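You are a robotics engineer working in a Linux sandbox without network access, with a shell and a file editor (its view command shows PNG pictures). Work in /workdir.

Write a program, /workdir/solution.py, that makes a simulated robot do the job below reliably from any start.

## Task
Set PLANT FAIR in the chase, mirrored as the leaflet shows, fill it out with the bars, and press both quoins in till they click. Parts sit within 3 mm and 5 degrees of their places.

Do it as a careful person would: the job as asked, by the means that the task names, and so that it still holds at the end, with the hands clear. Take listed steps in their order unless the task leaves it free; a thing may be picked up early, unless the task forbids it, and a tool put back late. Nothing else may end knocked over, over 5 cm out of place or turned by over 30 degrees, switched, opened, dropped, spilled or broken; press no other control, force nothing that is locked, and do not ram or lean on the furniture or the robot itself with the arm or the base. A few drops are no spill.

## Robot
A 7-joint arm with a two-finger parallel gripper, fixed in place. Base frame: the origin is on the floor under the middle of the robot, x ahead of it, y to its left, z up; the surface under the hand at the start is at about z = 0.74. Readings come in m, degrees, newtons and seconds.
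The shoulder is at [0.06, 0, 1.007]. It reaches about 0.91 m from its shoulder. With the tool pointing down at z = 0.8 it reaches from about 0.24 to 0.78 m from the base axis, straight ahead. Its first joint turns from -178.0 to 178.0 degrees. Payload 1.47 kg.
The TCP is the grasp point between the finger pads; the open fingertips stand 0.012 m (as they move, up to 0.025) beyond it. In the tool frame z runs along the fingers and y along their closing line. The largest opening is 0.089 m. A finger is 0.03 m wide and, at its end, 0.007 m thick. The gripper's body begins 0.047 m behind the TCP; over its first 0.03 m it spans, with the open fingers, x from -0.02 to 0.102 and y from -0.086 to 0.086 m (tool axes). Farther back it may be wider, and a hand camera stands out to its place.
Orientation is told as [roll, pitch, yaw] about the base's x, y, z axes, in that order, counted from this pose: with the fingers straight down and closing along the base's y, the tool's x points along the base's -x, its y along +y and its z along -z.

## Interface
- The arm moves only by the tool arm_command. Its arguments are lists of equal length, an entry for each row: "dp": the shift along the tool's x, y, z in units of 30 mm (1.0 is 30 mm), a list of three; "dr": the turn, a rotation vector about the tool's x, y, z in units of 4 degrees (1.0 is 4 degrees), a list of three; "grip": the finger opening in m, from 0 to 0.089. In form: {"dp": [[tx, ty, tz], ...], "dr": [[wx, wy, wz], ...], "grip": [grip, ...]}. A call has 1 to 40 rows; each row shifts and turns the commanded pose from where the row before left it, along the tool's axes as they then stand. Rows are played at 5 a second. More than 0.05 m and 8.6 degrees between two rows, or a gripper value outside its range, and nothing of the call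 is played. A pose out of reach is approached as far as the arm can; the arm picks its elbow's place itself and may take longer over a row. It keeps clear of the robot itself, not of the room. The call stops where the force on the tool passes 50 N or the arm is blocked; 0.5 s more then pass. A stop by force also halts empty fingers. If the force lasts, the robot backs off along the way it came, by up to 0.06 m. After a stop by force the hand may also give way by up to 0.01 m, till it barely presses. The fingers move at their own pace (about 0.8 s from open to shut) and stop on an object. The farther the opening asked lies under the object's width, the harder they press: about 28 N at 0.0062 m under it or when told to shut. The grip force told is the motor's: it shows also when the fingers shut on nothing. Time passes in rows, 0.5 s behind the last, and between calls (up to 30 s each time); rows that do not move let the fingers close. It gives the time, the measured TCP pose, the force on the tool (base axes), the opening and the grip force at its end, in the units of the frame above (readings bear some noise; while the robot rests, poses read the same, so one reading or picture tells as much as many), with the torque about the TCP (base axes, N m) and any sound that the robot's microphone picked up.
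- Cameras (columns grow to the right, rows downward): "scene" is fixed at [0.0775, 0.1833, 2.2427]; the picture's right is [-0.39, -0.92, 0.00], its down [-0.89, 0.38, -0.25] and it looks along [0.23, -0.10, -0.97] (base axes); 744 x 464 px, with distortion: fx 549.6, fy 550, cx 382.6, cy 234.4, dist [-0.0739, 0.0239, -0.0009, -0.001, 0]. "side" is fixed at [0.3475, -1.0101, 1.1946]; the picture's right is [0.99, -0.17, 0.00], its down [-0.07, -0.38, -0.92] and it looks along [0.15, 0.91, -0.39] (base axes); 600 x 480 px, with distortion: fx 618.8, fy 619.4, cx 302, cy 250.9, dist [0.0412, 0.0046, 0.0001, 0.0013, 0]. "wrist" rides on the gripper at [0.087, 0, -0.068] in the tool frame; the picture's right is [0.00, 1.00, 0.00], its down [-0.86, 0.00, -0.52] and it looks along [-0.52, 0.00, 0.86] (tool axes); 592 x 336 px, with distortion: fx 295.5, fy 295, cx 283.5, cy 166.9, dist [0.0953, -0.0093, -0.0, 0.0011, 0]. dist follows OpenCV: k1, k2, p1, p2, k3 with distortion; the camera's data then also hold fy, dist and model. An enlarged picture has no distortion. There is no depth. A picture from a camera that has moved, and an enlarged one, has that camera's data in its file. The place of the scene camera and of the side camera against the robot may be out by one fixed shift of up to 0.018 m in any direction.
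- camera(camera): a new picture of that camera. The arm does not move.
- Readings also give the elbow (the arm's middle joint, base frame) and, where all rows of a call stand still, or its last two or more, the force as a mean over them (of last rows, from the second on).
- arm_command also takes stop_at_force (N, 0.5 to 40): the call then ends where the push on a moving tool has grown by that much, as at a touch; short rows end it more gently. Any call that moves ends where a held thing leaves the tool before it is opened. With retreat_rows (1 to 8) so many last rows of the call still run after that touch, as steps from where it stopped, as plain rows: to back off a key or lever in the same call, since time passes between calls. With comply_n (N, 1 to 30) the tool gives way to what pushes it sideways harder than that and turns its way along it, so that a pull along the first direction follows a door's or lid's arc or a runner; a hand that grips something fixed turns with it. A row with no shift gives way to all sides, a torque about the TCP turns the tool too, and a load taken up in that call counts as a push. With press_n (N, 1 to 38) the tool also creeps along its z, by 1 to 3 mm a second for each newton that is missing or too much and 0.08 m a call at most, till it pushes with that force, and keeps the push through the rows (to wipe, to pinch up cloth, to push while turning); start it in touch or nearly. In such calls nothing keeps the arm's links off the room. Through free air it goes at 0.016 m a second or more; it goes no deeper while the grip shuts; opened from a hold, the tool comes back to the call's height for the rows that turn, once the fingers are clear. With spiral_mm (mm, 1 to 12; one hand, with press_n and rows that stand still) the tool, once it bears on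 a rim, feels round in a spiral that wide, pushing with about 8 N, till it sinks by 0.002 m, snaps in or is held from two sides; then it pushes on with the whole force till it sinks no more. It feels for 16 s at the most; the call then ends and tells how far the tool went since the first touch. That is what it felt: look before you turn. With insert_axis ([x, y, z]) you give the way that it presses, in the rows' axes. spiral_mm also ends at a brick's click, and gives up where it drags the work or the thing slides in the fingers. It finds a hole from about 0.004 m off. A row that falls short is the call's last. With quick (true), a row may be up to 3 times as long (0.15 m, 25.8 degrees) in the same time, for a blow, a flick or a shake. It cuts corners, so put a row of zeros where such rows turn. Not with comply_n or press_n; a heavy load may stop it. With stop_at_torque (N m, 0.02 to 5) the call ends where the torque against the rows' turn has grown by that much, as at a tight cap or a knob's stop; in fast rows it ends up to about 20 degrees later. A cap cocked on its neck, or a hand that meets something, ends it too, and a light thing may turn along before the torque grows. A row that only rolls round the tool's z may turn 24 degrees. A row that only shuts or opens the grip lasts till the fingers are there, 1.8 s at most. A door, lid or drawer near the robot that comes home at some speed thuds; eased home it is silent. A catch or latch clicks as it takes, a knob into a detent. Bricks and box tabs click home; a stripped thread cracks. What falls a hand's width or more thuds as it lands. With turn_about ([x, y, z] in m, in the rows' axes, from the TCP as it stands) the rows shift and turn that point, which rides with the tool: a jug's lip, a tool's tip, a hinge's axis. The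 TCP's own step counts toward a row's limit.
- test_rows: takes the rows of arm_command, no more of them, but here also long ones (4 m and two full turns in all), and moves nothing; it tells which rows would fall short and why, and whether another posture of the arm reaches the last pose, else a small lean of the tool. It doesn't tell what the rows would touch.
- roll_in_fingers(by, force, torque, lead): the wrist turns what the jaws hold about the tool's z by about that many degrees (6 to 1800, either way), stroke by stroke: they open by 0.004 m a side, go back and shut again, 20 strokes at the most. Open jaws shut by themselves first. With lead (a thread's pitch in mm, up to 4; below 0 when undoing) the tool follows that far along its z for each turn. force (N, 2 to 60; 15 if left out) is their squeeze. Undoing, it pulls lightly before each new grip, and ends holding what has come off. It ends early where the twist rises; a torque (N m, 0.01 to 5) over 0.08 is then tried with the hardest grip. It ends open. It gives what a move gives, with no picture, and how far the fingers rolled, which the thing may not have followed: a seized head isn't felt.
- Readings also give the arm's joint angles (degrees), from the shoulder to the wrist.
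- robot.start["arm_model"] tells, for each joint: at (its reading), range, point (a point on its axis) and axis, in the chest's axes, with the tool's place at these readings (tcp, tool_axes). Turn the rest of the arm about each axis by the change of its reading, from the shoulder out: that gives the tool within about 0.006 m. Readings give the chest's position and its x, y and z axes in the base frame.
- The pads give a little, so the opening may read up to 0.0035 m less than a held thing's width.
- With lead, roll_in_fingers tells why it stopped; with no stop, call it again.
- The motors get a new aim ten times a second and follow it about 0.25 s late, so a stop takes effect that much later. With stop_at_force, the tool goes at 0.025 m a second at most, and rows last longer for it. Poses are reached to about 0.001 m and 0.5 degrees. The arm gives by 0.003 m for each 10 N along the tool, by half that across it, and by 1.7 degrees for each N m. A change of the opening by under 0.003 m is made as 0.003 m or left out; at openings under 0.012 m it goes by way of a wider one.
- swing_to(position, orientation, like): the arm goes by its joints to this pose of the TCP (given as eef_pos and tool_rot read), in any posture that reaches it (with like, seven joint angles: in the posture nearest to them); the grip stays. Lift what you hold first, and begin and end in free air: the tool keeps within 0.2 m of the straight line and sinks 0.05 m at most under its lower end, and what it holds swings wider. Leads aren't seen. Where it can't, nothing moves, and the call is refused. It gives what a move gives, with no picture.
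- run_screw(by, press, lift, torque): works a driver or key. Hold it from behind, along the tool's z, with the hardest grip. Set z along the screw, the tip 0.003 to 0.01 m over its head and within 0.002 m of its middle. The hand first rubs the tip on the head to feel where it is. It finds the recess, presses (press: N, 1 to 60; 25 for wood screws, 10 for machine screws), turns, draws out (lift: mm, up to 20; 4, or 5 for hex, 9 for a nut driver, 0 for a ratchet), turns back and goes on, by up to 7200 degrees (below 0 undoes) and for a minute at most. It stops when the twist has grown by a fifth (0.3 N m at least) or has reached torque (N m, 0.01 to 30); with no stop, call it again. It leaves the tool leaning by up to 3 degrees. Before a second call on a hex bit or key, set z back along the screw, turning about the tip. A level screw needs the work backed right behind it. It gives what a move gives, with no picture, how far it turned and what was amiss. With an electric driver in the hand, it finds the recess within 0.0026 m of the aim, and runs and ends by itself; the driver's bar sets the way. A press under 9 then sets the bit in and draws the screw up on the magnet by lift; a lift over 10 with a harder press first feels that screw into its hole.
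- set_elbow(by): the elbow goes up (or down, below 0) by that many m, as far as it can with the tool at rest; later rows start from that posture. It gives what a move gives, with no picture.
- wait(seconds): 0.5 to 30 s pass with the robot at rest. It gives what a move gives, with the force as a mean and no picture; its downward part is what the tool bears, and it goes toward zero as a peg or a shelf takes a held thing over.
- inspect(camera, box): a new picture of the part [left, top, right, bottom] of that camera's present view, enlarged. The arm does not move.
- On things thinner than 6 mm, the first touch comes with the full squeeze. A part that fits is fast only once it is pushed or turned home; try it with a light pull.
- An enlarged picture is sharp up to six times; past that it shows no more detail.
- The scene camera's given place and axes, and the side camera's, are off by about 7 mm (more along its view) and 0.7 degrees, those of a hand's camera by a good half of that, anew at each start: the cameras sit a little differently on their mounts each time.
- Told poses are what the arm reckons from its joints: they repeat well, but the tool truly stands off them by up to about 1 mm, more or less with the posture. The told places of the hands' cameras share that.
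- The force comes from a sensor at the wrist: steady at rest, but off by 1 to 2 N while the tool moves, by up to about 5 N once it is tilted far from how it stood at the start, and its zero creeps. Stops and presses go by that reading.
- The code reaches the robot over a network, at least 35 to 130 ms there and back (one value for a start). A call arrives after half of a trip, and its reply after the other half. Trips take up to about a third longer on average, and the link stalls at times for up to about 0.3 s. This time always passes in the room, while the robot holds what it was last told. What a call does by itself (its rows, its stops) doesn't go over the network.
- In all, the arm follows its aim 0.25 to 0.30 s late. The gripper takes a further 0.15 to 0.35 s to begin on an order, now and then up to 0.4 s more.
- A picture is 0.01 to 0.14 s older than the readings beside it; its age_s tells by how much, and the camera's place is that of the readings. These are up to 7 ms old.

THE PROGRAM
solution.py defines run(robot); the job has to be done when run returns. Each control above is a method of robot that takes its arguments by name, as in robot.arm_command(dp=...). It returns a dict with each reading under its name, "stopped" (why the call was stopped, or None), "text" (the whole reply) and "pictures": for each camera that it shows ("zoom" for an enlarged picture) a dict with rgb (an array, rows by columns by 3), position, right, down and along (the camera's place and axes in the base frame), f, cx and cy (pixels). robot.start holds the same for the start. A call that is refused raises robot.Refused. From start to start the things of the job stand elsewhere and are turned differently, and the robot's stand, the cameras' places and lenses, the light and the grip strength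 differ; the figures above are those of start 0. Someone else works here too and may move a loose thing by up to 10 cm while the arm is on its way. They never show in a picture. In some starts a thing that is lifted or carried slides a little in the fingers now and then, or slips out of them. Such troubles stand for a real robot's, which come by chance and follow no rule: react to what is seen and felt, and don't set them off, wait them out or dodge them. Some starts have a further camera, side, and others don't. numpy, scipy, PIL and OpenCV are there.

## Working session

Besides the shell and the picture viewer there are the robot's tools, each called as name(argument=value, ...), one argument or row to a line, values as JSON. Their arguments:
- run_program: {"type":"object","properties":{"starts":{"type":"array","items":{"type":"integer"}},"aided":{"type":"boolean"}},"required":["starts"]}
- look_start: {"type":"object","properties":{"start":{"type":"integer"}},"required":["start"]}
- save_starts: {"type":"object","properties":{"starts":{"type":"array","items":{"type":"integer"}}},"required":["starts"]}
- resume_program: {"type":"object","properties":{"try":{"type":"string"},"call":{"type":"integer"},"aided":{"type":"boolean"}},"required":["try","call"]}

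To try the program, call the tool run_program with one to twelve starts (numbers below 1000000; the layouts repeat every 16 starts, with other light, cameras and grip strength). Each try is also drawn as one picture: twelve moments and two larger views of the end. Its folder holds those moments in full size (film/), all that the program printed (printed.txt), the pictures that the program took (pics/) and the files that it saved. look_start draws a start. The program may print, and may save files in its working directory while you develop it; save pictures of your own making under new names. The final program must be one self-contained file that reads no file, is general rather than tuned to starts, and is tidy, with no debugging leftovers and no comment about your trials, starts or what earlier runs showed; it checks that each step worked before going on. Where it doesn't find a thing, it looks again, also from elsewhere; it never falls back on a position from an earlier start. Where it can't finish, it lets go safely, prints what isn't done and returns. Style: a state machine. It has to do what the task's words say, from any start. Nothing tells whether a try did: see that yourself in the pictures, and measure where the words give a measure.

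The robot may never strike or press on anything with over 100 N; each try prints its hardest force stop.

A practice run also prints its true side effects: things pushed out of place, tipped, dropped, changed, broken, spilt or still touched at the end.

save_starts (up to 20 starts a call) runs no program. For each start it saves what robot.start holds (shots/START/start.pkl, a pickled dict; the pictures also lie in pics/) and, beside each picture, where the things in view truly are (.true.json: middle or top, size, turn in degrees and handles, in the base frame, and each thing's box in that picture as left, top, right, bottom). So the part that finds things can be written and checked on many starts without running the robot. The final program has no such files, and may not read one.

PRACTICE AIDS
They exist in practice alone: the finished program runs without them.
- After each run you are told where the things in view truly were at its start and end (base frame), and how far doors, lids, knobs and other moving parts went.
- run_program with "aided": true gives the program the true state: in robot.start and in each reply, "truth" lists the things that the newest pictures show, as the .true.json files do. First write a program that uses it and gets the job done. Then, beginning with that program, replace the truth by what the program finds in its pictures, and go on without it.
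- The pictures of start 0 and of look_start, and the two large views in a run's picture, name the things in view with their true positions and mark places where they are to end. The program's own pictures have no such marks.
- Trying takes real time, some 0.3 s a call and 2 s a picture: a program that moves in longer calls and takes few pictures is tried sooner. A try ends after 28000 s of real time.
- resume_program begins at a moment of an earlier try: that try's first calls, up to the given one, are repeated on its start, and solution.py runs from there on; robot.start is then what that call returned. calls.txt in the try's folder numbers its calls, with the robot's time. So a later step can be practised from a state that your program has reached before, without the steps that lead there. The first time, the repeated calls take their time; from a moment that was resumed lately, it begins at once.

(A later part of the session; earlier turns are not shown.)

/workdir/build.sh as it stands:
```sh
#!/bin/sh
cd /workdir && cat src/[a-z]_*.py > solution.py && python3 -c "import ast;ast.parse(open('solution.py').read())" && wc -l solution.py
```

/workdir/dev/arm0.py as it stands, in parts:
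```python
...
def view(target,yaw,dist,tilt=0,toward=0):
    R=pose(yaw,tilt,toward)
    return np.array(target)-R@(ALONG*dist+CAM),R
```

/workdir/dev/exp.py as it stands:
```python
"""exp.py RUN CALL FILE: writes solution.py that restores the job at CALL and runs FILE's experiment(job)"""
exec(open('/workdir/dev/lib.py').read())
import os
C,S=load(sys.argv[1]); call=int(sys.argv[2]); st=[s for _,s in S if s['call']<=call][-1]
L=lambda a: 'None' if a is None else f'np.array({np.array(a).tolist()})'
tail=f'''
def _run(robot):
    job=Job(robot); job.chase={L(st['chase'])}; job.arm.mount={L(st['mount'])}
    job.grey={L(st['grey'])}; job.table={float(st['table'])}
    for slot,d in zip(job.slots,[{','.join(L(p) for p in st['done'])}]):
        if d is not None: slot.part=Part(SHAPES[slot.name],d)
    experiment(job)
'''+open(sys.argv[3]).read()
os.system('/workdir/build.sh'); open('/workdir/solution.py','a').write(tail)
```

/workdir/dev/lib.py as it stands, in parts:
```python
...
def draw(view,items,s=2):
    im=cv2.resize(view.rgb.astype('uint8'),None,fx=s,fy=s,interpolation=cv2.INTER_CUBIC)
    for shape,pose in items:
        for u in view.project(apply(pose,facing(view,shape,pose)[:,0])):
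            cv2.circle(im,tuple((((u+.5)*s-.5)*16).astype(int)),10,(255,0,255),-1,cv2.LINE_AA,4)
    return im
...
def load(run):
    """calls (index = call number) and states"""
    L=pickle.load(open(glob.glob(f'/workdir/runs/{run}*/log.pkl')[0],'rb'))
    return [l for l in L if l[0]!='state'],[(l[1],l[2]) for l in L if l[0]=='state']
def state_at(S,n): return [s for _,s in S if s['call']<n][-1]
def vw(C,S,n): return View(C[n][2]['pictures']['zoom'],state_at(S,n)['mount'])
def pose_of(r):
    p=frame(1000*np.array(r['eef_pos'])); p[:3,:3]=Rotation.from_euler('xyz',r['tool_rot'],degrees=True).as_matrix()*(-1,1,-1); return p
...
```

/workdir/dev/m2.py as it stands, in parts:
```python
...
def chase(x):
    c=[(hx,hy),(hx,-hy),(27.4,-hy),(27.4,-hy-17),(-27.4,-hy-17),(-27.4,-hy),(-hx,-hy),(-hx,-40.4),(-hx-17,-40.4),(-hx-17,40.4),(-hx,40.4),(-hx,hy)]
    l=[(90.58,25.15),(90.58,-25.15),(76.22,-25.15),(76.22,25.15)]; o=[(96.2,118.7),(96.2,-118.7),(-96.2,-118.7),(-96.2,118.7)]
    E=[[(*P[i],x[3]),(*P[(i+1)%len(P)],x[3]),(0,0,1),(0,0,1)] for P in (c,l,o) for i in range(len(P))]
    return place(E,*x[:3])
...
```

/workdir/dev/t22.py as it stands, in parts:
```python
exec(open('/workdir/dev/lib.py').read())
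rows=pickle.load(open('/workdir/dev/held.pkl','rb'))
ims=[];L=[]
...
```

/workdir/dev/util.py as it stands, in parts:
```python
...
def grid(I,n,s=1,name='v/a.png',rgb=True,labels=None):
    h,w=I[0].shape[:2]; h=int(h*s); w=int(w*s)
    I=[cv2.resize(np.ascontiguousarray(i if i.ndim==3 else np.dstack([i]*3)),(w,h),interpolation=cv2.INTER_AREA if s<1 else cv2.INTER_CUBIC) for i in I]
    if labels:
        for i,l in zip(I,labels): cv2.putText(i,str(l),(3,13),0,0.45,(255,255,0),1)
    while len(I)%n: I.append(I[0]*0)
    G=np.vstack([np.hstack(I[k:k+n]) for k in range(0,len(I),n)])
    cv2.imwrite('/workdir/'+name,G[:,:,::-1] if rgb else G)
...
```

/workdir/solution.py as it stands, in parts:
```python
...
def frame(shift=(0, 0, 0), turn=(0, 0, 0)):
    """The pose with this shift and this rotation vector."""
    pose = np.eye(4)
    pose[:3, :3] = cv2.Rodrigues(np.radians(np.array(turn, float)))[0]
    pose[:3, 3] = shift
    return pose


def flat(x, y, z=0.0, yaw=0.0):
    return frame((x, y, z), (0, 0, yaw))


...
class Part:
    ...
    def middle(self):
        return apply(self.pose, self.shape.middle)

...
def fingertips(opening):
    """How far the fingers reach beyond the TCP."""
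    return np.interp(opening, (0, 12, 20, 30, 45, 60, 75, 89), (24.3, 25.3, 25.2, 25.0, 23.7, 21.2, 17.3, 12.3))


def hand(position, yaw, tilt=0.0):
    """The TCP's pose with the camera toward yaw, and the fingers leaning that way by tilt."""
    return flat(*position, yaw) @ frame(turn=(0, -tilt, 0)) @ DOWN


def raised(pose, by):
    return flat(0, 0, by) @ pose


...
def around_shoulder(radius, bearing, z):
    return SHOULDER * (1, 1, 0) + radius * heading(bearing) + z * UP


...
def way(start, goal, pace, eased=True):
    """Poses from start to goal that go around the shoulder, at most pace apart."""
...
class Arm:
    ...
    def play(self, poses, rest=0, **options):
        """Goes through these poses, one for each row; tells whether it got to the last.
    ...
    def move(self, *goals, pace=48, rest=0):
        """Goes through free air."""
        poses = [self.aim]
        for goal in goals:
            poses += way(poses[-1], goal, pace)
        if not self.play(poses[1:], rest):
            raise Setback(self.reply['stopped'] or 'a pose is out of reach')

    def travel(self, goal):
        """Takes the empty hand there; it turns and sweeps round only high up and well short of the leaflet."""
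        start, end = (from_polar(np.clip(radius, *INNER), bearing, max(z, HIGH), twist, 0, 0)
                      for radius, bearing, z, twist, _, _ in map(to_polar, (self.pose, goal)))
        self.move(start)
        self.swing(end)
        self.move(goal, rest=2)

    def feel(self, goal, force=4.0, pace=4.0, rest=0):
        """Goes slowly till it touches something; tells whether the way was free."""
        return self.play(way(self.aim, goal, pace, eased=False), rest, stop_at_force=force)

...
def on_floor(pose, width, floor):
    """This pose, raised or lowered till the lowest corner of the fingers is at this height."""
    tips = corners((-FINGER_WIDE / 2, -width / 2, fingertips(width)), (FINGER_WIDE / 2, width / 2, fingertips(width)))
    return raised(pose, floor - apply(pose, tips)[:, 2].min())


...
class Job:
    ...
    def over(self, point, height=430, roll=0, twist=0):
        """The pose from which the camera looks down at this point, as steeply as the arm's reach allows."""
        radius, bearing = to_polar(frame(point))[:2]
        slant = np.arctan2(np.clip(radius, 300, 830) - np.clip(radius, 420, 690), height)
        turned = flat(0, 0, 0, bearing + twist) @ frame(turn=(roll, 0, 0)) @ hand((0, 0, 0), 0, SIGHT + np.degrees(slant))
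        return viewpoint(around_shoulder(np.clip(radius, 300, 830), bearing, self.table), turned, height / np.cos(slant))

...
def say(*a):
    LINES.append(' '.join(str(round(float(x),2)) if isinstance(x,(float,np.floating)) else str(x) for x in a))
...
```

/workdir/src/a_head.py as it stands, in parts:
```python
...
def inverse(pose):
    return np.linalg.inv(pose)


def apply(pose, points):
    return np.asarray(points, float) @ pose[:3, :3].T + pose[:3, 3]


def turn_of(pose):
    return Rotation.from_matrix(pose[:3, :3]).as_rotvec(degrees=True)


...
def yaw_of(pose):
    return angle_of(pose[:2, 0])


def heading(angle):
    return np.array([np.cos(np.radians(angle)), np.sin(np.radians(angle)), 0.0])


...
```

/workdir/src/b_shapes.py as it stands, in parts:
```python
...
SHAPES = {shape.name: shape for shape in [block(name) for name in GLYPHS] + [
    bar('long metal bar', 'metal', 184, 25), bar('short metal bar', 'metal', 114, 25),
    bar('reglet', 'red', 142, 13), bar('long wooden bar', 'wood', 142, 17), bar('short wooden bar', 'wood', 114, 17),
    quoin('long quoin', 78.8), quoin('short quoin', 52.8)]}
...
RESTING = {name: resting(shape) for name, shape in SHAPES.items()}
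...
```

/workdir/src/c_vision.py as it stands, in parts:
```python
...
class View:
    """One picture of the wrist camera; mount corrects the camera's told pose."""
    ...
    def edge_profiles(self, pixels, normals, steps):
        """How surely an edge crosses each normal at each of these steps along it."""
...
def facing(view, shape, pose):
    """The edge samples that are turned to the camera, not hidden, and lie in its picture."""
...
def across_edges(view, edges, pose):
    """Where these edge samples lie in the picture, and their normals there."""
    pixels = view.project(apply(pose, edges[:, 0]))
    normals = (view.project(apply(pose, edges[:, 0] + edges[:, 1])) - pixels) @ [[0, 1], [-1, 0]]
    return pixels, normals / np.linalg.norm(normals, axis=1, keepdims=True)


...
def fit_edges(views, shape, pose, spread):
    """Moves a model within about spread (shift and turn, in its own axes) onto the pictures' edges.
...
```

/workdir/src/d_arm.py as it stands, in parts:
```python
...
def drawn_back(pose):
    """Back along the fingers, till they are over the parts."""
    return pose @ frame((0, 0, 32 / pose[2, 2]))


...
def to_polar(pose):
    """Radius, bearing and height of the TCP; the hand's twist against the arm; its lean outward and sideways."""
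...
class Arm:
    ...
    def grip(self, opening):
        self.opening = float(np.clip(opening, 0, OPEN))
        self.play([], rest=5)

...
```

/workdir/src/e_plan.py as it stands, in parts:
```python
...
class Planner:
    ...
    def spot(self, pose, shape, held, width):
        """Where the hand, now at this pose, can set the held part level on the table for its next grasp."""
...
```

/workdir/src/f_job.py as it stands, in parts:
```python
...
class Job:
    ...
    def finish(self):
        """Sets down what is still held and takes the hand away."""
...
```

View /workdir/v/a.png

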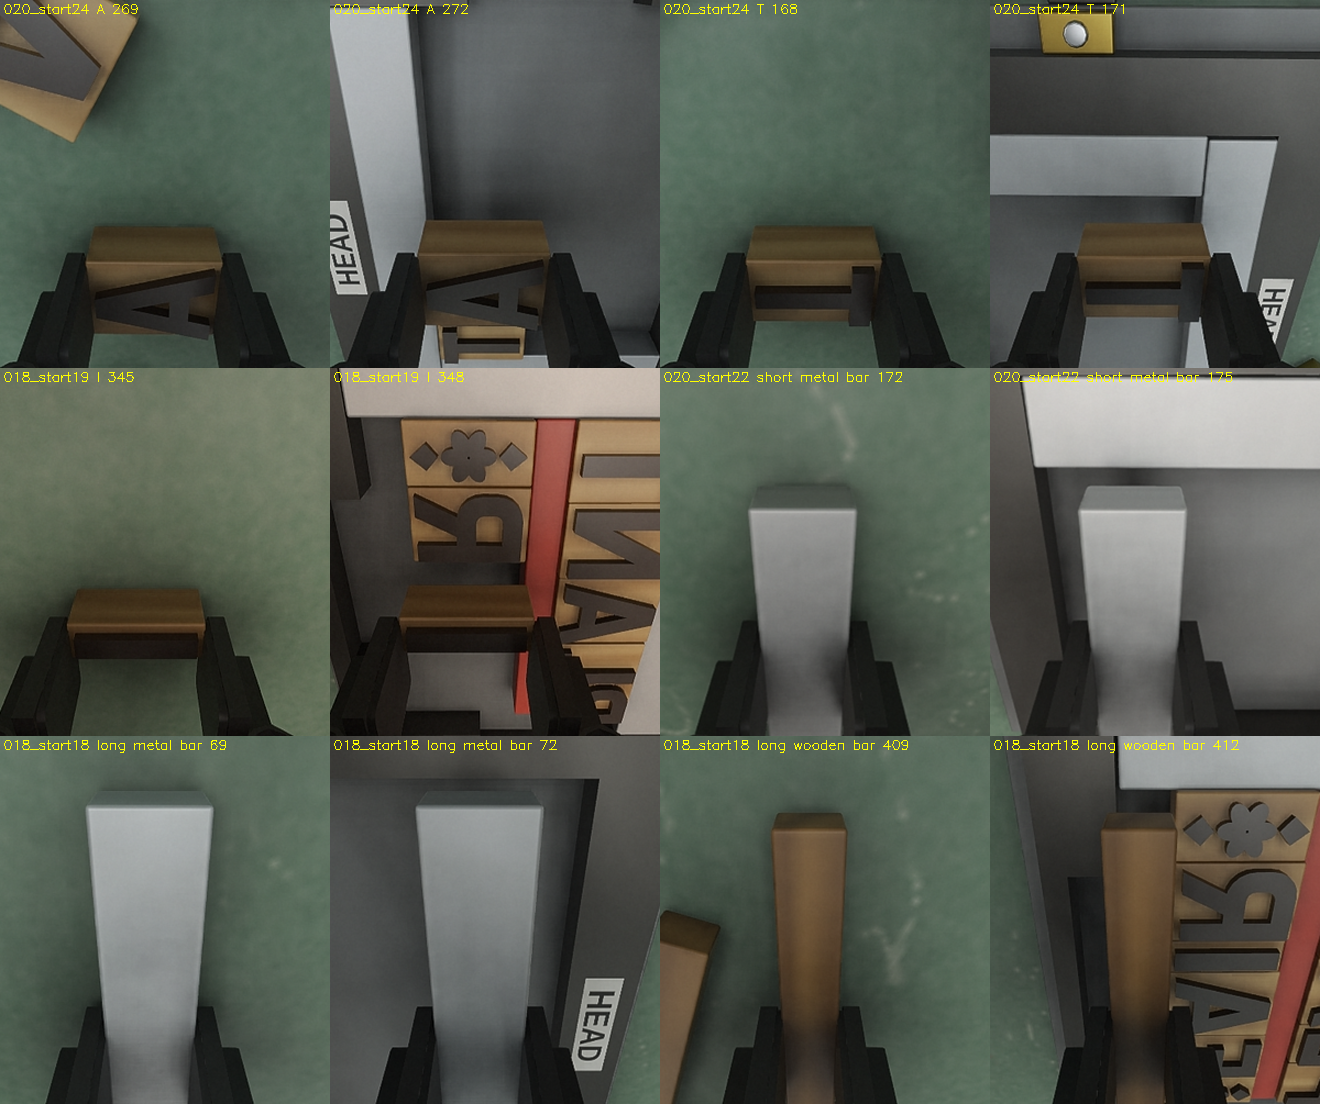

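```bash
cd /workdir; cp -r src src_020
cat > dev/t23.py <<'EOF'
exec(open('/workdir/dev/lib.py').read())
def as_seen(view, shape, pose):
    edges, steps = facing(view, shape, pose), np.linspace(-3.5, 3.5, 29)
    pixels, normals = across_edges(view, edges, pose)
    peaks, lens = view.edge_profiles(pixels, normals, steps), inverse(view.pose) @ pose
    shifts = normals * (steps[peaks.argmax(axis=1)] * apply(lens, edges[:, 0])[:, 2] / view.focal)[:, None]
    edges[:, 0] += shifts @ lens[:2, :3]
    return replace(shape, edges=edges[peaks.max(axis=1) > 0.4], solid=0)
rows=pickle.load(open('/workdir/dev/held.pkl','rb'))
cache={}
out=[]
for r in rows:
    if r[0] not in cache: cache={r[0]:load(r[0])}
    C,S=cache[r[0]]; a,b=r[2:4]; held=r[8]; sh=SHAPES[r[1]]; m=state_at(S,b)['mount']
    v1,v2=View(C[a][2]['pictures']['zoom'],m),View(C[b][2]['pictures']['zoom'],m)
    p1,p2=pose_of(C[a-1][2]),pose_of(C[b-1][2])
    s2=as_seen(v1,sh,p1@held); exp=p2@held
    across=np.abs(held[1,:3])>0.7
    res=[]
    for spread in ((0.1,0.1,0.1,0,0,0),(0.1,0.1,4,0,0,0),np.r_[np.where(across,0.2,4),np.where(across,4,0)]):
        pose,score=fit_edges([v2],s2,exp,spread); sl=inverse(exp)@pose
        res.append((score,sl[:3,3],np.linalg.norm(turn_of(sl))))
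    out.append((r[0][4:],r[1],len(s2.edges),res))
for o in sorted(out,key=lambda o:o[3][0][0]-max(x[0] for x in o[3]))[:16]+sorted(out,key=lambda o:max(x[0] for x in o[3]))[:8]:
    print(*o[:3],*[f'{s:.2f} {t} {a:.1f} |' for s,t,a in o[3]])
for k in range(3): print(np.std([o[3][k][1] for o in out if o[3][0][0]>max(x[0] for x in o[3])-0.05],axis=0))
EOF
python3 dev/t23.py
```

```text
start19 I 120 0.27 [-0.24 -0.23  0.12] 0.0 | 0.81 [-0.27 -0.1  -2.84] 0.0 | 0.86 [-0.32 -0.58 -3.13] 0.5 |
start24 A 168 0.35 [ 0.11 -0.39 -0.32] 0.0 | 0.81 [ 0.09 -0.01 -4.21] 0.0 | 0.81 [ 0.07  0.12 -4.15] 0.5 |
start24 T 146 0.43 [ 0.05  0.03 -0.26] 0.0 | 0.85 [ 0.09  0.09 -1.61] 0.0 | 0.86 [ 0.08 -0.15 -1.56] 0.6 |
start19 reglet 48 0.59 [-0.21  0.51  0.06] 0.0 | 0.74 [-0.16  0.65  0.44] 0.0 | 0.81 [-0.27  0.77  0.27] 0.2 |
start24 short metal bar 60 0.72 [ 0.22  0.29 -0.29] 0.0 | 0.74 [ 0.22  0.28 -0.55] 0.0 | 0.86 [ 0.63  0.24 -1.32] 1.3 |
start18 short metal bar 57 0.74 [-0.04  0.54 -0.14] 0.0 | 0.77 [ 0.01  0.55 -0.06] 0.0 | 0.86 [ 0.35  0.58 -0.94] 1.0 |
start22 short metal bar 55 0.58 [ 0.18  0.24 -0.04] 0.0 | 0.59 [ 0.11  0.23 -0.07] 0.0 | 0.69 [-0.48  0.23  0.63] 1.4 |
start22 short wooden bar 56 0.70 [-0.25  0.05  0.09] 0.0 | 0.76 [0.08 0.07 1.08] 0.0 | 0.80 [0.37 0.09 0.74] 0.8 |
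start20 short metal bar 60 0.80 [-0.22 -0.23  0.12] 0.0 | 0.83 [-0.21 -0.23  0.15] 0.0 | 0.90 [ 0.04 -0.22 -0.92] 1.1 |
start16 short metal bar 55 0.72 [0.17 0.15 0.2 ] 0.0 | 0.76 [0.21 0.14 0.72] 0.0 | 0.79 [0.61 0.14 0.22] 0.8 |
start18 long quoin 94 0.79 [-0.24 -0.25 -0.02] 0.0 | 0.80 [-0.25 -0.28  0.13] 0.0 | 0.86 [-0.97 -0.24  0.95] 0.2 |
start21 long metal bar 46 0.67 [-0.2  -0.47  0.06] 0.0 | 0.70 [-0.06 -0.38  0.94] 0.0 | 0.73 [-0.17 -0.41  0.01] 0.6 |
start18 long metal bar 49 0.65 [-0.08  0.13  0.02] 0.0 | 0.63 [-0.01  0.05  0.47] 0.0 | 0.70 [-0.25  0.09  1.38] 1.5 |
start16 A 167 0.71 [0.03 0.43 0.24] 0.0 | 0.73 [0.06 0.23 0.58] 0.0 | 0.76 [0.08 0.63 0.21] 0.1 |
start22 long quoin 100 0.74 [0.07 0.42 0.05] 0.0 | 0.76 [0.09 0.5  0.02] 0.0 | 0.79 [0.7  0.5  0.41] 0.6 |
start22 F 149 0.77 [-0.26 -0.15  0.03] 0.0 | 0.78 [-0.25 -0.16  0.08] 0.0 | 0.82 [-0.26 -0.59  0.49] 0.2 |
start19 short metal bar 61 0.66 [-0.13 -0.33  0.09] 0.0 | 0.64 [ 0.06 -0.22  2.35] 0.0 | 0.69 [-0.18 -0.25  3.13] 1.9 |
start22 short metal bar 55 0.58 [ 0.18  0.24 -0.04] 0.0 | 0.59 [ 0.11  0.23 -0.07] 0.0 | 0.69 [-0.48  0.23  0.63] 1.4 |
start18 long metal bar 49 0.65 [-0.08  0.13  0.02] 0.0 | 0.63 [-0.01  0.05  0.47] 0.0 | 0.70 [-0.25  0.09  1.38] 1.5 |
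start21 long metal bar 46 0.67 [-0.2  -0.47  0.06] 0.0 | 0.70 [-0.06 -0.38  0.94] 0.0 | 0.73 [-0.17 -0.41  0.01] 0.6 |
start22 long wooden bar 54 0.69 [-0.12 -0.04  0.03] 0.0 | 0.70 [-0.04 -0.01 -0.61] 0.0 | 0.73 [-0.11 -0.05  0.23] 0.1 |
start18 long wooden bar 52 0.70 [-0.18 -0.04  0.09] 0.0 | 0.73 [ 0.04 -0.06  0.97] 0.0 | 0.73 [ 0.03 -0.09  0.64] 0.2 |
start22 long metal bar 49 0.73 [ 0.07 -0.07 -0.03] 0.0 | 0.74 [ 0.11 -0.07 -0.01] 0.0 | 0.74 [ 0.11 -0.08 -0.15] 0.1 |
start16 short quoin 114 0.74 [-0.06 -0.    0.05] 0.0 | 0.75 [-0.04  0.01  0.02] 0.0 | 0.75 [-0.03 -0.03  0.05] 0.1 |
[0.2  0.17 0.12]
[0.2  0.12 0.52]
[0.26 0.31 0.5 ]
```

```bash
cd /workdir; cat > dev/t24.py <<'EOF'
exec(open('/workdir/dev/lib.py').read())
C,S=load('018_start16')
for n,s in S:
    if n in('choose','approach','push','check') and s['call']<260: print(n,s['call'],s['slot'],end='; ')
s=[s for n,s in S if s['call']<=213][-1]
print(s['chase'][:3,3],s.keys())
for p in s['parts']: print(p[0],p[1],p[2][:3,3],round(yaw_of(p[2])),to_polar(p[2])[:2])
EOF
python3 dev/t24.py
```

```text
choose 43 None; approach 43 long metal bar; check 63 long metal bar; choose 65 long metal bar; approach 65 short metal bar; check 87 short metal bar; choose 89 short metal bar; approach 89 T; check 105 T; choose 107 T; approach 107 N; check 123 N; choose 125 N; approach 125 A; check 141 A; choose 143 A; approach 143 L; check 159 L; choose 161 L; approach 161 P; choose 179 P; approach 179 P; check 195 P; choose 197 P; approach 197 reglet; choose 215 reglet; approach 215 reglet; check 236 reglet; choose 238 reglet; approach 238 flower; check 256 flower; choose 258 flower; approach 258 R; [605.87  -9.83 748.5 ] dict_keys(['call', 'slot', 'done', 'chase', 'mount', 'held', 'grey', 'table', 'parts', 'grasp'])
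F None [507.99 303.64 740.4 ] -53 [541.19  34.13]
I None [622.34 303.76 740.4 ] 102 [639.13  28.38]
E None [680.94 190.22 740.4 ] -1 [649.42  17.03]
long wooden bar None [ 527.25 -404.4   740.4 ] 7 [617.95 -40.88]
short wooden bar None [414.92 -70.82 740.4 ] 154 [361.92 -11.28]
short quoin [-90   0   0] [ 717.58 -393.46  740.4 ] 7 [766.31 -30.89]
long quoin [-90   0   0] [ 710.77 -258.76  740.4 ] 161 [700.33 -21.68]
flower None [797.92 300.33 740.4 ] 5 [796.69  22.15]
A None [813.83 384.2  740.4 ] 99 [846.09  27.01]
R None [361.38 163.76 740.4 ] -131 [343.    28.52]
flower None [ 764.03 -100.48  740.4 ] -41 [711.17  -8.12]
```

```bash
cd /workdir; cat > dev/x_drag.py <<'EOF'
def tr(job,*words):
    r=job.arm.robot.camera(camera='scene')
    for t in r.get('truth',[]):
        if any(w in str(t.get('name')) for w in words): say('   truth',{k:v for k,v in t.items() if k not in('box','handles')})
def drag(job,point,yaw,top,shift,turn,force,opening=0):
    arm=job.arm; arm.opening=opening
    start=on_floor(hand(point,yaw),opening,top+12)
    arm.travel(start)
    arm.feel(raised(arm.pose,-22),2,1.5)
    say('touch',arm.pose[2,3]-fingertips(opening)-top,arm.reply['force'])
    a=arm.aim; b=frame(np.append(shift,0))@a@flat(0,0,0,-turn)
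    ok=arm.play([a]*3+way(a,b,3,eased=False),rest=1,press_n=force)
    say('drag',ok,arm.pose[:3,3]-a[:3,3],arm.reply['force'],arm.reply['stopped'],arm.reply['time'])
    arm.aim=arm.pose
    arm.move(raised(arm.pose,40),pace=15)
    arm.travel(job.over(around_shoulder(420,60,0)))
def experiment(job):
    arm=job.arm
    r=arm.robot.camera(camera='scene')
    for t in r['truth']: say(t)
    bed=job.chase[2,3]
    P=job.slots[6].part
    drag(job,P.middle(),yaw_of(job.chase)+90,bed+23.3,(-20,0),0,3); tr(job,' P')
    drag(job,P.middle()+(-20,0,0),yaw_of(job.chase)+90,bed+23.3,(-20,10),30,6); tr(job,' P')
    L=job.slots[5].part
    drag(job,L.middle(),yaw_of(job.chase)+90,bed+23.3,(-25,0),0,10); tr(job,' L')
    drag(job,np.array([527.25,-404.4,0]),7+90,job.table+16.8,(0,25),20,4,45); tr(job,'wood')
    drag(job,np.array([507.99,303.64,0]),-53+90,job.table+23.3,(-20,0),0,4); tr(job,' F')
    # roll clearance
    arm.opening=17
    for roll in (38,45,52,58):
        pose=flat(430,-230,0,-30)@frame(turn=(0,-roll,0))@hand((0,0,0),90)
        low=on_floor(pose,17,job.table+3+6.6*np.sin(np.radians(roll)))
        arm.travel(raised(low,70)) if roll==38 else arm.move(raised(low,70),rest=2)
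        free=arm.feel(low,2,3,rest=1)
        say('roll',roll,free,arm.pose[2,3]-low[2,3],arm.reply['force'],arm.reply['moment'],arm.reply['elbow'] if 'elbow' in arm.reply else '')
        arm.robot.camera(camera='side') if 'side' in arm.robot.start.get('pictures',{}) else None
        arm.move(raised(arm.pose,70))
EOF
python3 dev/exp.py 018_start16 215 dev/x_drag.py; sed -i 's/^INJECT=.*/INJECT=0/' solution.py; head -3 runs/018_start16/calls.txt | cut -c1-200; sed -n 213,218p runs/018_start16/calls.txt | cut -c1-120
```

```text
1499 solution.py
1 3.3 s swing_to
2 4.7 s arm_command
3 5.6 s swing_to
213 364.7 s swing_to
214 366.6 s arm_command
215 366.7 s inspect
216 368.6 s arm_command
217 369.8 s swing_to
218 371.4 s arm_command
```

resume_program(
  try="018_start16",
  call=215,
  aided=true,
)

```text
start 16: the program ran to its end; ended at 505 s after 65 calls; force stops 0; side effects: none; picture: runs/021_start16/film.png
truly, at the start (base frame, m): long metal bar middle [0.545, -0.35, 0.749], turned -1.0 degrees; short metal bar middle [0.587, -0.246, 0.749], turned 172.0 degrees; red reglet middle [0.62, -0.501, 0.749], turned 144.0 degrees; short wooden bar middle [0.414, -0.071, 0.749], turned 154.0 degrees; long wooden bar middle [0.527, -0.405, 0.749], turned -172.0 degrees; wood type t block middle [0.535, 0.392, 0.752], turned -163.0 degrees; wood type n block middle [0.576, 0.177, 0.752], turned 23.0 degrees; wood type a block middle [0.813, 0.383, 0.752], turned 9.0 degrees; wood type l block middle [0.332, 0.356, 0.752], turned 100.0 degrees; wood type p block middle [0.734, 0.501, 0.752], turned -91.0 degrees; flower ornament middle [0.763, -0.101, 0.752], turned -131.0 degrees; wood type r block middle [0.361, 0.163, 0.752], turned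 140.0 degrees; wood type i block middle [0.622, 0.303, 0.752], turned -169.0 degrees; wood type a block middle [0.368, 0.032, 0.752], turned 54.0 degrees; wood type f block middle [0.508, 0.303, 0.752], turned -143.0 degrees; flower ornament middle [0.797, 0.299, 0.752], turned -85.0 degrees
truly, at the end (base frame, m): long metal bar middle [0.663, -0.01, 0.757], turned 90.0 degrees; short metal bar middle [0.593, 0.07, 0.757], turned 180.0 degrees; red reglet middle [0.464, -0.499, 0.749], turned 135.0 degrees; short wooden bar middle [0.414, -0.071, 0.749], turned 154.0 degrees; long wooden bar middle [0.527, -0.386, 0.749], turned -159.0 degrees; wood type t block middle [0.628, 0.044, 0.76], turned -90.0 degrees; wood type n block middle [0.628, 0.014, 0.76], turned 86.0 degrees; wood type a block middle [0.813, 0.383, 0.752], turned 9.0 degrees; wood type l block middle [0.603, -0.046, 0.76], turned -95.0 degrees; wood type p block middle [0.603, -0.072, 0.76], turned -95.0 degrees; flower ornament middle [0.763, -0.101, 0.752], turned -131.0 degrees; wood type r block middle [0.361, 0.163, 0.752], turned 140.0 degrees; wood type i block middle [0.622, 0.303, 0.752], turned -169.0 degrees; wood type a block middle [0.619, -0.019, 0.76], turned -98.0 degrees; wood type f block middle [0.49, 0.303, 0.752], turned -143.0 degrees; flower ornament middle [0.797, 0.299, 0.752], turned -85.0 degrees
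```

```bash
cd /workdir; grep -v "^{" runs/021_start16/trace.txt | cut -c1-220; grep "^{" runs/021_start16/trace.txt | sed -n '1p;8p' | cut -c1-400; ls runs/021_start16/pics
```

```text
touch 0.0 [-0.1, -0.2, 0.5]
drag True [-18.5   0.1  -0.2] [1.1, -0.3, 2.9] None 378.6
touch 0.2 [0.0, 0.1, 0.5]
drag True [-17.4   8.1  -0.7] [2.3, -2.1, 5.5] None 398.3
touch -0.1 [0.1, -0.1, 0.5]
drag True [-20.3  -0.3  -0.2] [3.5, -0.4, 9.1] None 418.8
touch 0.2 [0.3, -0.1, 0.1]
drag True [ 0.6 23.4 -0.2] [1.3, -1.5, 4.1] None 439.5
   truth {'name': 'short wooden bar', 'centre': [0.414, -0.071, 0.749], 'size': [0.114, 0.017, 0.017], 'yaw': 154.0, 'tilt': 0, 'foot_top_z': [0.74, 0.757]}
   truth {'name': 'long wooden bar', 'centre': [0.527, -0.386, 0.749], 'size': [0.142, 0.017, 0.017], 'yaw': -159.0, 'tilt': 0, 'foot_top_z': [0.74, 0.757]}
   truth {'name': 'wood type t block', 'centre': [0.628, 0.044, 0.76], 'size': [0.027, 0.042, 0.023], 'yaw': -90.0, 'tilt': 0, 'foot_top_z': [0.748, 0.771]}
   truth {'name': 'wood type n block', 'centre': [0.628, 0.014, 0.76], 'size': [0.031, 0.042, 0.023], 'yaw': 86.0, 'tilt': 0, 'foot_top_z': [0.748, 0.771]}
   truth {'name': 'wood type a block', 'centre': [0.813, 0.383, 0.752], 'size': [0.033, 0.042, 0.023], 'yaw': 9.0, 'tilt': 0, 'foot_top_z': [0.74, 0.763]}
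   truth {'name': 'wood type l block', 'centre': [0.603, -0.046, 0.76], 'size': [0.023, 0.042, 0.023], 'yaw': -95.0, 'tilt': 0, 'foot_top_z': [0.748, 0.771]}
   truth {'name': 'wood type p block', 'centre': [0.603, -0.072, 0.76], 'size': [0.028, 0.042, 0.023], 'yaw': -95.0, 'tilt': 0, 'foot_top_z': [0.748, 0.771]}
   truth {'name': 'wood type r block', 'centre': [0.361, 0.163, 0.752], 'size': [0.029, 0.042, 0.023], 'yaw': 140.0, 'tilt': 0, 'foot_top_z': [0.74, 0.763]}
   truth {'name': 'wood type i block', 'centre': [0.622, 0.303, 0.752], 'size': [0.014, 0.042, 0.023], 'yaw': -169.0, 'tilt': 0, 'foot_top_z': [0.74, 0.763]}
   truth {'name': 'wood type a block', 'centre': [0.619, -0.019, 0.76], 'size': [0.033, 0.042, 0.023], 'yaw': -98.0, 'tilt': 0, 'foot_top_z': [0.748, 0.771]}
   truth {'name': 'wood type f block', 'centre': [0.508, 0.303, 0.752], 'size': [0.024, 0.042, 0.023], 'yaw': -143.0, 'tilt': 0, 'foot_top_z': [0.74, 0.763]}
touch 0.0 [-0.1, -0.1, 0.1]
drag True [-18.1  -0.1  -0.1] [1.9, -0.2, 3.8] None 460.4
roll 38 True 0.12 [0.2, 0.0, -0.4] [-0.02, -0.03, 0.01] [0.202, -0.063, 1.261]
roll 45 True -1.32 [0.1, -0.2, -0.6] [-0.01, -0.05, 0.03] [0.233, -0.0709, 1.2388]
roll 52 True 0.56 [0.0, -0.4, -0.4] [0.0, -0.06, 0.05] [0.2631, -0.0799, 1.21]
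roll 58 True -0.18 [0.0, -0.5, -0.4] [0.01, -0.06, 0.05] [0.288, -0.0901, 1.1771]
{'name': 'long metal bar', 'centre': [0.663, -0.01, 0.757], 'size': [0.184, 0.025, 0.017], 'yaw': 90.0, 'tilt': 0, 'foot_top_z': [0.748, 0.765]}
{'name': 'wood type a block', 'centre': [0.813, 0.383, 0.752], 'size': [0.033, 0.042, 0.023], 'yaw': 9.0, 'tilt': 0, 'foot_top_z': [0.74, 0.763]}
254_zoom.json
254_zoom.png
255_scene.json
255_scene.png
265_scene.json
265_scene.png
275_scene.json
275_scene.png
285_scene.json
285_scene.png
295_scene.json
295_scene.png
305_scene.json
305_scene.png
```

```bash
cd /workdir
cat > dev/x_roll.py <<'EOF'
def tr(job,word):
    r=job.arm.robot.camera(camera='scene')
    t=[t for t in r['truth'] if word in t['name']][0]
    say('   truth',t['centre'],t['yaw'],t['tilt'],t['foot_top_z'])
    return t
def roll(job,word,wide,high,phi,depth,sweep,dz=0,extra=3.5):
    arm=job.arm
    t=tr(job,word); c=1000*np.array(t['centre'])
    up=(1000*t['foot_top_z'][1]-740)
    width,h=(wide,high) if abs(up-high)<abs(up-wide) else (high,wide)
    P=flat(*c[:2],job.table,t['yaw']); b=to_polar(P)[1]
    sign=1 if P[:3,1]@heading(b)<0 else -1
    side=min((0,180),key=lambda s:abs(to_polar(P@hand((0,0,0),s))[3]))
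    s0=h-depth
    if h>14: phi=50
    hold=on_floor(hand((0,0,0),side),width,s0+dz)
    edge=np.array((0,sign*width/2,0))
    end=P@frame(edge)@frame(turn=(-sign*phi,0,0))@frame(-edge)@hold
    arm.opening=width+12
    arm.travel(drawn_back(P@hold)); arm.feel(P@hold,rest=2); arm.grip(0); say('grip',arm.width,width)
    arm.move(raised(arm.pose,25),raised(end,25),raised(end,8),pace=15)
    free=arm.feel(raised(end,-1),2,1.5)
    say('down',free,arm.pose[2,3]-end[2,3],arm.reply['force'],arm.width)
    arm.grip(arm.width+extra); say('open',arm.width,arm.reply['force'])
    free=arm.feel(frame(sweep*sign*P[:3,1])@arm.pose,6,2); say('sweep',free,arm.reply['force'])
    arm.move(drawn_back(arm.pose),pace=8)
    arm.travel(job.over(around_shoulder(420,60,0)))
    t=tr(job,word); say('RESULT',word,'was',h,'now',1000*t['foot_top_z'][1]-740,phi,depth,sweep,dz)
def experiment(job):
    for phi,depth,sweep,dz in ((43,5.5,12,0),(43,5.5,12,0),(43,5.5,12,0),(43,5.5,12,-1),(43,5.5,12,0),(43,5.5,12,1),(43,5.5,12,0),(38,6,14,0)):
        roll(job,'reglet',12.6,16.8,phi,depth,sweep,dz)
EOF
python3 dev/exp.py 018_start16 215 dev/x_roll.py
```

```text
1499 solution.py
```

resume_program(
  try="018_start16",
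  call=215,
  aided=true,
)

```text
start 16: the program ran to its end; ended at 615 s after 120 calls; force stops 0; side effects: none; picture: runs/022_start16/film.png
truly, at the start (base frame, m): long metal bar middle [0.545, -0.35, 0.749], turned -1.0 degrees; short metal bar middle [0.587, -0.246, 0.749], turned 172.0 degrees; red reglet middle [0.62, -0.501, 0.749], turned 144.0 degrees; short wooden bar middle [0.414, -0.071, 0.749], turned 154.0 degrees; long wooden bar middle [0.527, -0.405, 0.749], turned -172.0 degrees; wood type t block middle [0.535, 0.392, 0.752], turned -163.0 degrees; wood type n block middle [0.576, 0.177, 0.752], turned 23.0 degrees; wood type a block middle [0.813, 0.383, 0.752], turned 9.0 degrees; wood type l block middle [0.332, 0.356, 0.752], turned 100.0 degrees; wood type p block middle [0.734, 0.501, 0.752], turned -91.0 degrees; flower ornament middle [0.763, -0.101, 0.752], turned -131.0 degrees; wood type r block middle [0.361, 0.163, 0.752], turned 140.0 degrees; wood type i block middle [0.622, 0.303, 0.752], turned -169.0 degrees; wood type a block middle [0.368, 0.032, 0.752], turned 54.0 degrees; wood type f block middle [0.508, 0.303, 0.752], turned -143.0 degrees; flower ornament middle [0.797, 0.299, 0.752], turned -85.0 degrees
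truly, at the end (base frame, m): long metal bar middle [0.663, -0.01, 0.757], turned 90.0 degrees; short metal bar middle [0.593, 0.07, 0.757], turned 180.0 degrees; red reglet middle [0.478, -0.488, 0.746], turned 136.0 degrees; short wooden bar middle [0.414, -0.071, 0.749], turned 154.0 degrees; long wooden bar middle [0.527, -0.403, 0.749], turned -171.0 degrees; wood type t block middle [0.628, 0.044, 0.76], turned -90.0 degrees; wood type n block middle [0.629, 0.015, 0.76], turned 90.0 degrees; wood type a block middle [0.813, 0.383, 0.752], turned 9.0 degrees; wood type l block middle [0.628, -0.045, 0.76], turned -90.0 degrees; wood type p block middle [0.628, -0.071, 0.76], turned -90.0 degrees; flower ornament middle [0.763, -0.101, 0.752], turned -131.0 degrees; wood type r block middle [0.361, 0.163, 0.752], turned 140.0 degrees; wood type i block middle [0.622, 0.303, 0.752], turned -169.0 degrees; wood type a block middle [0.628, -0.017, 0.76], turned -90.0 degrees; wood type f block middle [0.508, 0.303, 0.752], turned -143.0 degrees; flower ornament middle [0.797, 0.299, 0.752], turned -85.0 degrees
```

```bash
cd /workdir; cat runs/022_start16/trace.txt | cut -c1-220
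```

```text
   truth [0.464, -0.499, 0.749] 135.0 0 [0.74, 0.757]
grip 12.9 12.6
down True -0.65 [-0.2, 0.2, 0.7] 12.9
open 16.3 [0.4, 0.0, 0.9]
sweep True [-0.3, -0.1, 0.2]
   truth [0.472, -0.491, 0.746] 135.0 90 [0.74, 0.753]
RESULT reglet was 16.8 now 13.0 50 5.5 12 0
   truth [0.472, -0.491, 0.746] 135.0 90 [0.74, 0.753]
grip 16.7 16.8
down True -0.68 [-0.2, 0.5, 2.2] 16.7
open 19.8 [-0.2, 0.2, 2.6]
sweep True [-0.8, -0.4, 2.0]
   truth [0.472, -0.491, 0.746] 135.0 90 [0.74, 0.753]
RESULT reglet was 12.6 now 13.0 43 5.5 12 0
   truth [0.472, -0.491, 0.746] 135.0 90 [0.74, 0.753]
grip 17.1 16.8
down False -0.08 [0.2, -0.1, 0.3] 17.1
open 20.1 [0.1, 0.0, -0.1]
sweep True [0.2, -0.1, -0.2]
   truth [0.473, -0.491, 0.746] 135.0 90 [0.74, 0.753]
RESULT reglet was 12.6 now 13.0 43 5.5 12 0
   truth [0.473, -0.491, 0.746] 135.0 90 [0.74, 0.753]
grip 16.7 16.8
down False -0.45 [0.2, 0.3, 1.2] 16.7
open 19.8 [0.4, -0.8, 1.3]
sweep True [-0.8, -0.1, 1.0]
   truth [0.474, -0.491, 0.746] 135.0 90 [0.74, 0.753]
RESULT reglet was 12.6 now 13.0 43 5.5 12 -1
   truth [0.474, -0.491, 0.746] 135.0 90 [0.74, 0.753]
grip 16.7 16.8
down True -0.38 [0.2, -0.4, 0.5] 16.7
open 20.1 [0.1, 0.1, 0.4]
sweep True [0.0, -0.1, -0.3]
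   truth [0.475, -0.491, 0.746] 135.0 90 [0.74, 0.753]
RESULT reglet was 12.6 now 13.0 43 5.5 12 0
   truth [0.475, -0.491, 0.746] 135.0 90 [0.74, 0.753]
grip 17.1 16.8
down False -0.21 [-0.1, 0.1, 0.9] 16.7
open 20.1 [-0.1, 0.0, -0.1]
sweep True [-0.1, -0.2, -0.2]
   truth [0.475, -0.492, 0.746] 135.0 90 [0.74, 0.753]
RESULT reglet was 12.6 now 13.0 43 5.5 12 1
   truth [0.475, -0.492, 0.746] 135.0 90 [0.74, 0.753]
grip 16.7 16.8
down True -0.38 [-0.2, -0.4, 0.7] 16.7
open 20.1 [-0.2, -0.4, 1.5]
sweep True [-0.7, -0.2, 1.2]
   truth [0.475, -0.492, 0.746] 135.0 90 [0.74, 0.753]
RESULT reglet was 12.6 now 13.0 43 5.5 12 0
   truth [0.475, -0.492, 0.746] 135.0 90 [0.74, 0.753]
grip 16.7 16.8
down True -0.36 [-0.2, -0.2, 0.0] 16.7
open 20.1 [-0.1, -0.2, -0.3]
sweep True [-0.3, -0.1, -0.3]
   truth [0.478, -0.488, 0.746] 136.0 90 [0.74, 0.753]
RESULT reglet was 12.6 now 13.0 38 6 14 0
```

```bash
cd /workdir
cat > dev/t25.py <<'EOF'
exec(open('/workdir/dev/lib.py').read())
run=sys.argv[1]; C,S=load(run); ims=[];L=[]
for k,(n,s) in enumerate(S[:-1]):
    if n=='relocate' and s['call'] in map(int,sys.argv[2:]):
        nxt=S[k+1][1]
        ns=[i for i in range(s['call']+1,nxt['call']+1) if C[i][0]=='inspect'][-2:]
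        found=[p for p in nxt['parts'] if p[0]==s['slot']]
        items=[([sh for sh in RESTING[p[0]] if str(sh.upright)==str(p[1])][0],p[2]) for p in found[-1:]]
        for i in ns: ims.append(draw(vw(C,S,i),items,1)); L.append(f'{i} {s["slot"]}')
grid(ims,2,1.25,labels=L)
EOF
python3 dev/t25.py 020_start23 66 137 233; grep -v -E "resect|^# choose|  held|  gripped|  seen|  grip |  down|  at " runs/020_start23/trace.txt | cut -c1-170 | sed -n '70,130p'
```

```text
  locate True 1 [('None', 11.93, 4325, 0)] 0.99
  located None [ -54.69 -298.06   -8.1 ] 56.57 0.0
long metal bar set [579.23 -30.61 767.61  87.18   0.     0.  ] 36.6 3.0
  aside [580.   -33.   768.1   90.    -0.29   0.21] [ 537.8  -328.57  739.6 ] [ 0.  -0.  56.9]
# relocate call 274 t 452.6
  locate True 1 [('None', 12.05, 4373, 0)] 0.99
  located None [ -66.93 -318.13   -8.1 ] 56.89 0.0
long metal bar set [580.05 -36.06 767.61 -87.05   0.     0.  ] 36.6 3.0
  aside [580. -36. 768. -90.   0.   0.] [ 538.48 -328.17  739.87] [-0.05  0.09 53.9 ]
# relocate call 292 t 482.4
  locate True 1 [('None', 12.05, 4372, 0)] 0.99
  located None [ -66.26 -317.39   -8.1 ] 53.71 0.0
long metal bar set [580.32 -32.84 767.61  86.55   0.     0.  ] 36.6 3.0
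  push True [-0.17 -0.33  0.5 ] [-1.4, 0.3, -0.3]
  check long metal bar 0.94 0.97 0.99 [ 0.41 -0.03  0.  ] -0.0 -0.54 0.09
short metal bar set [497.61 -23.74 767.61 -68.62   0.     0.  ] 36.6 3.0
INJECT 0.0
SETBACK a part has slipped out of the fingers
# recover call 334 t 558.9
# relocate call 337 t 563.9
  locate True 3 [('[-90   0   0]', 7.62, 2577, 0), ('[-90   0   0]', 7.61, 2577, 0), ('None', 7.55, 2910, 0)] 0.87
  located [-90   0   0] [-13.33  64.61   0.  ] -176.3 0.0
short metal bar fetch [534.35   5.85 775.34  -2.15   0.     0.  ] 25.8 2.5
  aside [500.   -24.   767.24   0.     0.     0.  ] [ 516.34 -203.82  739.56] [ -0.14   0.03 156.1 ]
# relocate call 354 t 594.5
  locate True 3 [('[-90   0   0]', 4.49, 1312, 0), ('[-90   0   0]', 4.47, 1312, 0), ('None', 2.83, 1077, 0)] 0.88
  located [-90   0   0] [ -87.62 -193.35   -8.1 ] -23.98 0.0
short metal bar fetch [500.21 -23.99 767.24   0.01   0.     0.  ] 28.8 2.5
  aside [500.   -24.   767.24   0.     0.     0.  ] [ 516.76 -203.08  739.86] [  0.02   0.1  -24.  ]
# relocate call 371 t 625.5
  locate True 3 [('[-90   0   0]', 4.18, 1199, 0), ('[-90   0   0]', 4.17, 1199, 0), ('None', 2.56, 958, 0)] 0.87
  located [-90   0   0] [ -87.49 -192.66   -8.1 ] 155.9 0.0
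short metal bar fetch [500.05 -23.91 767.24  -0.19   0.     0.  ] 28.8 2.5
  aside [500.   -24.   767.24  -0.     0.     0.  ] [ 517.07 -203.28  739.66] [ -0.24   0.19 155.9 ]
# relocate call 388 t 655.6
  locate True 3 [('[-90   0   0]', 4.25, 1264, 0), ('[-90   0   0]', 4.25, 1264, 0), ('None', 2.68, 1084, 0)] 0.84
  located [-90   0   0] [ -87.34 -192.7    -8.1 ] 155.78 0.0
short metal bar fetch [500.2  -23.91 767.24  -0.31   0.     0.  ] 28.8 2.5
  aside [500.   -24.   767.24  -0.     0.     0.  ] [ 517.13 -203.46  739.76] [ -0.41   0.09 156.  ]
# relocate call 405 t 685.2
  locate True 3 [('[-90   0   0]', 4.29, 1227, 0), ('[-90   0   0]', 4.26, 1216, 0), ('None', 2.57, 1026, 0)] 0.88
  located [-90   0   0] [ -88.31 -192.41   -8.1 ] 155.87 0.0
short metal bar fetch [499.19 -23.93 767.24  -0.21   0.     0.  ] 28.8 2.5
  aside [500.   -24.   767.24   0.     0.     0.  ] [ 516.92 -203.77  739.76] [  0.19   0.24 156.1 ]
# relocate call 422 t 714.4
  locate True 3 [('[-90   0   0]', 4.19, 1267, 0), ('[-90   0   0]', 4.18, 1266, 0), ('None', 2.46, 1043, 0)] 0.82
  located [-90   0   0] [ -87.72 -193.18   -8.1 ] -24.09 0.0
short metal bar fetch [500.05 -23.98 767.24  -0.11   0.     0.  ] 28.8 2.5
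  aside [500.   -24.   767.24   0.     0.     0.  ] [ 516.89 -203.55  739.16] [ -0.32  -0.04 -23.9 ]
# relocate call 439 t 745.1
  locate True 3 [('[-90   0   0]', 4.17, 1236, 0), ('[-90   0   0]', 4.15, 1236, 0), ('None', 2.47, 1017, 0)] 0.84
  located [-90   0   0] [ -87.59 -193.17   -8.1 ] 155.91 0.0
short metal bar fetch [500.17 -23.97 767.24  -0.12   0.     0.  ] 28.8 2.5
  aside [500.   -24.   767.24   0.     0.     0.  ] [ 516.86 -203.28  740.16] [ -0.17  -0.11 156.  ]
# relocate call 456 t 776.6
  locate True 3 [('[-90   0   0]', 4.1, 1287, 0), ('[-90   0   0]', 4.1, 1287, 0), ('None', 2.75, 1065, 0)] 0.78
  locate False 5 [('[-90   0   0]', 4.21, 1438, 1), ('[-90   0   0]', 4.17, 1427, 0), ('[-90   0   0]', 4.1, 1287, 0)] 0.79
  located [-90   0   0] [ -87.71 -194.07   -8.41] -24.2 0.53
short metal bar fetch [500.66 -24.06 766.92  -0.14  -0.51  -0.14] 28.8 2.5
  aside [500.   -24.   767.24   0.     0.     0.  ] [ 516.66 -203.18  739.96] [  0.02   0.1  -23.8 ]
# relocate call 473 t 806.3
```

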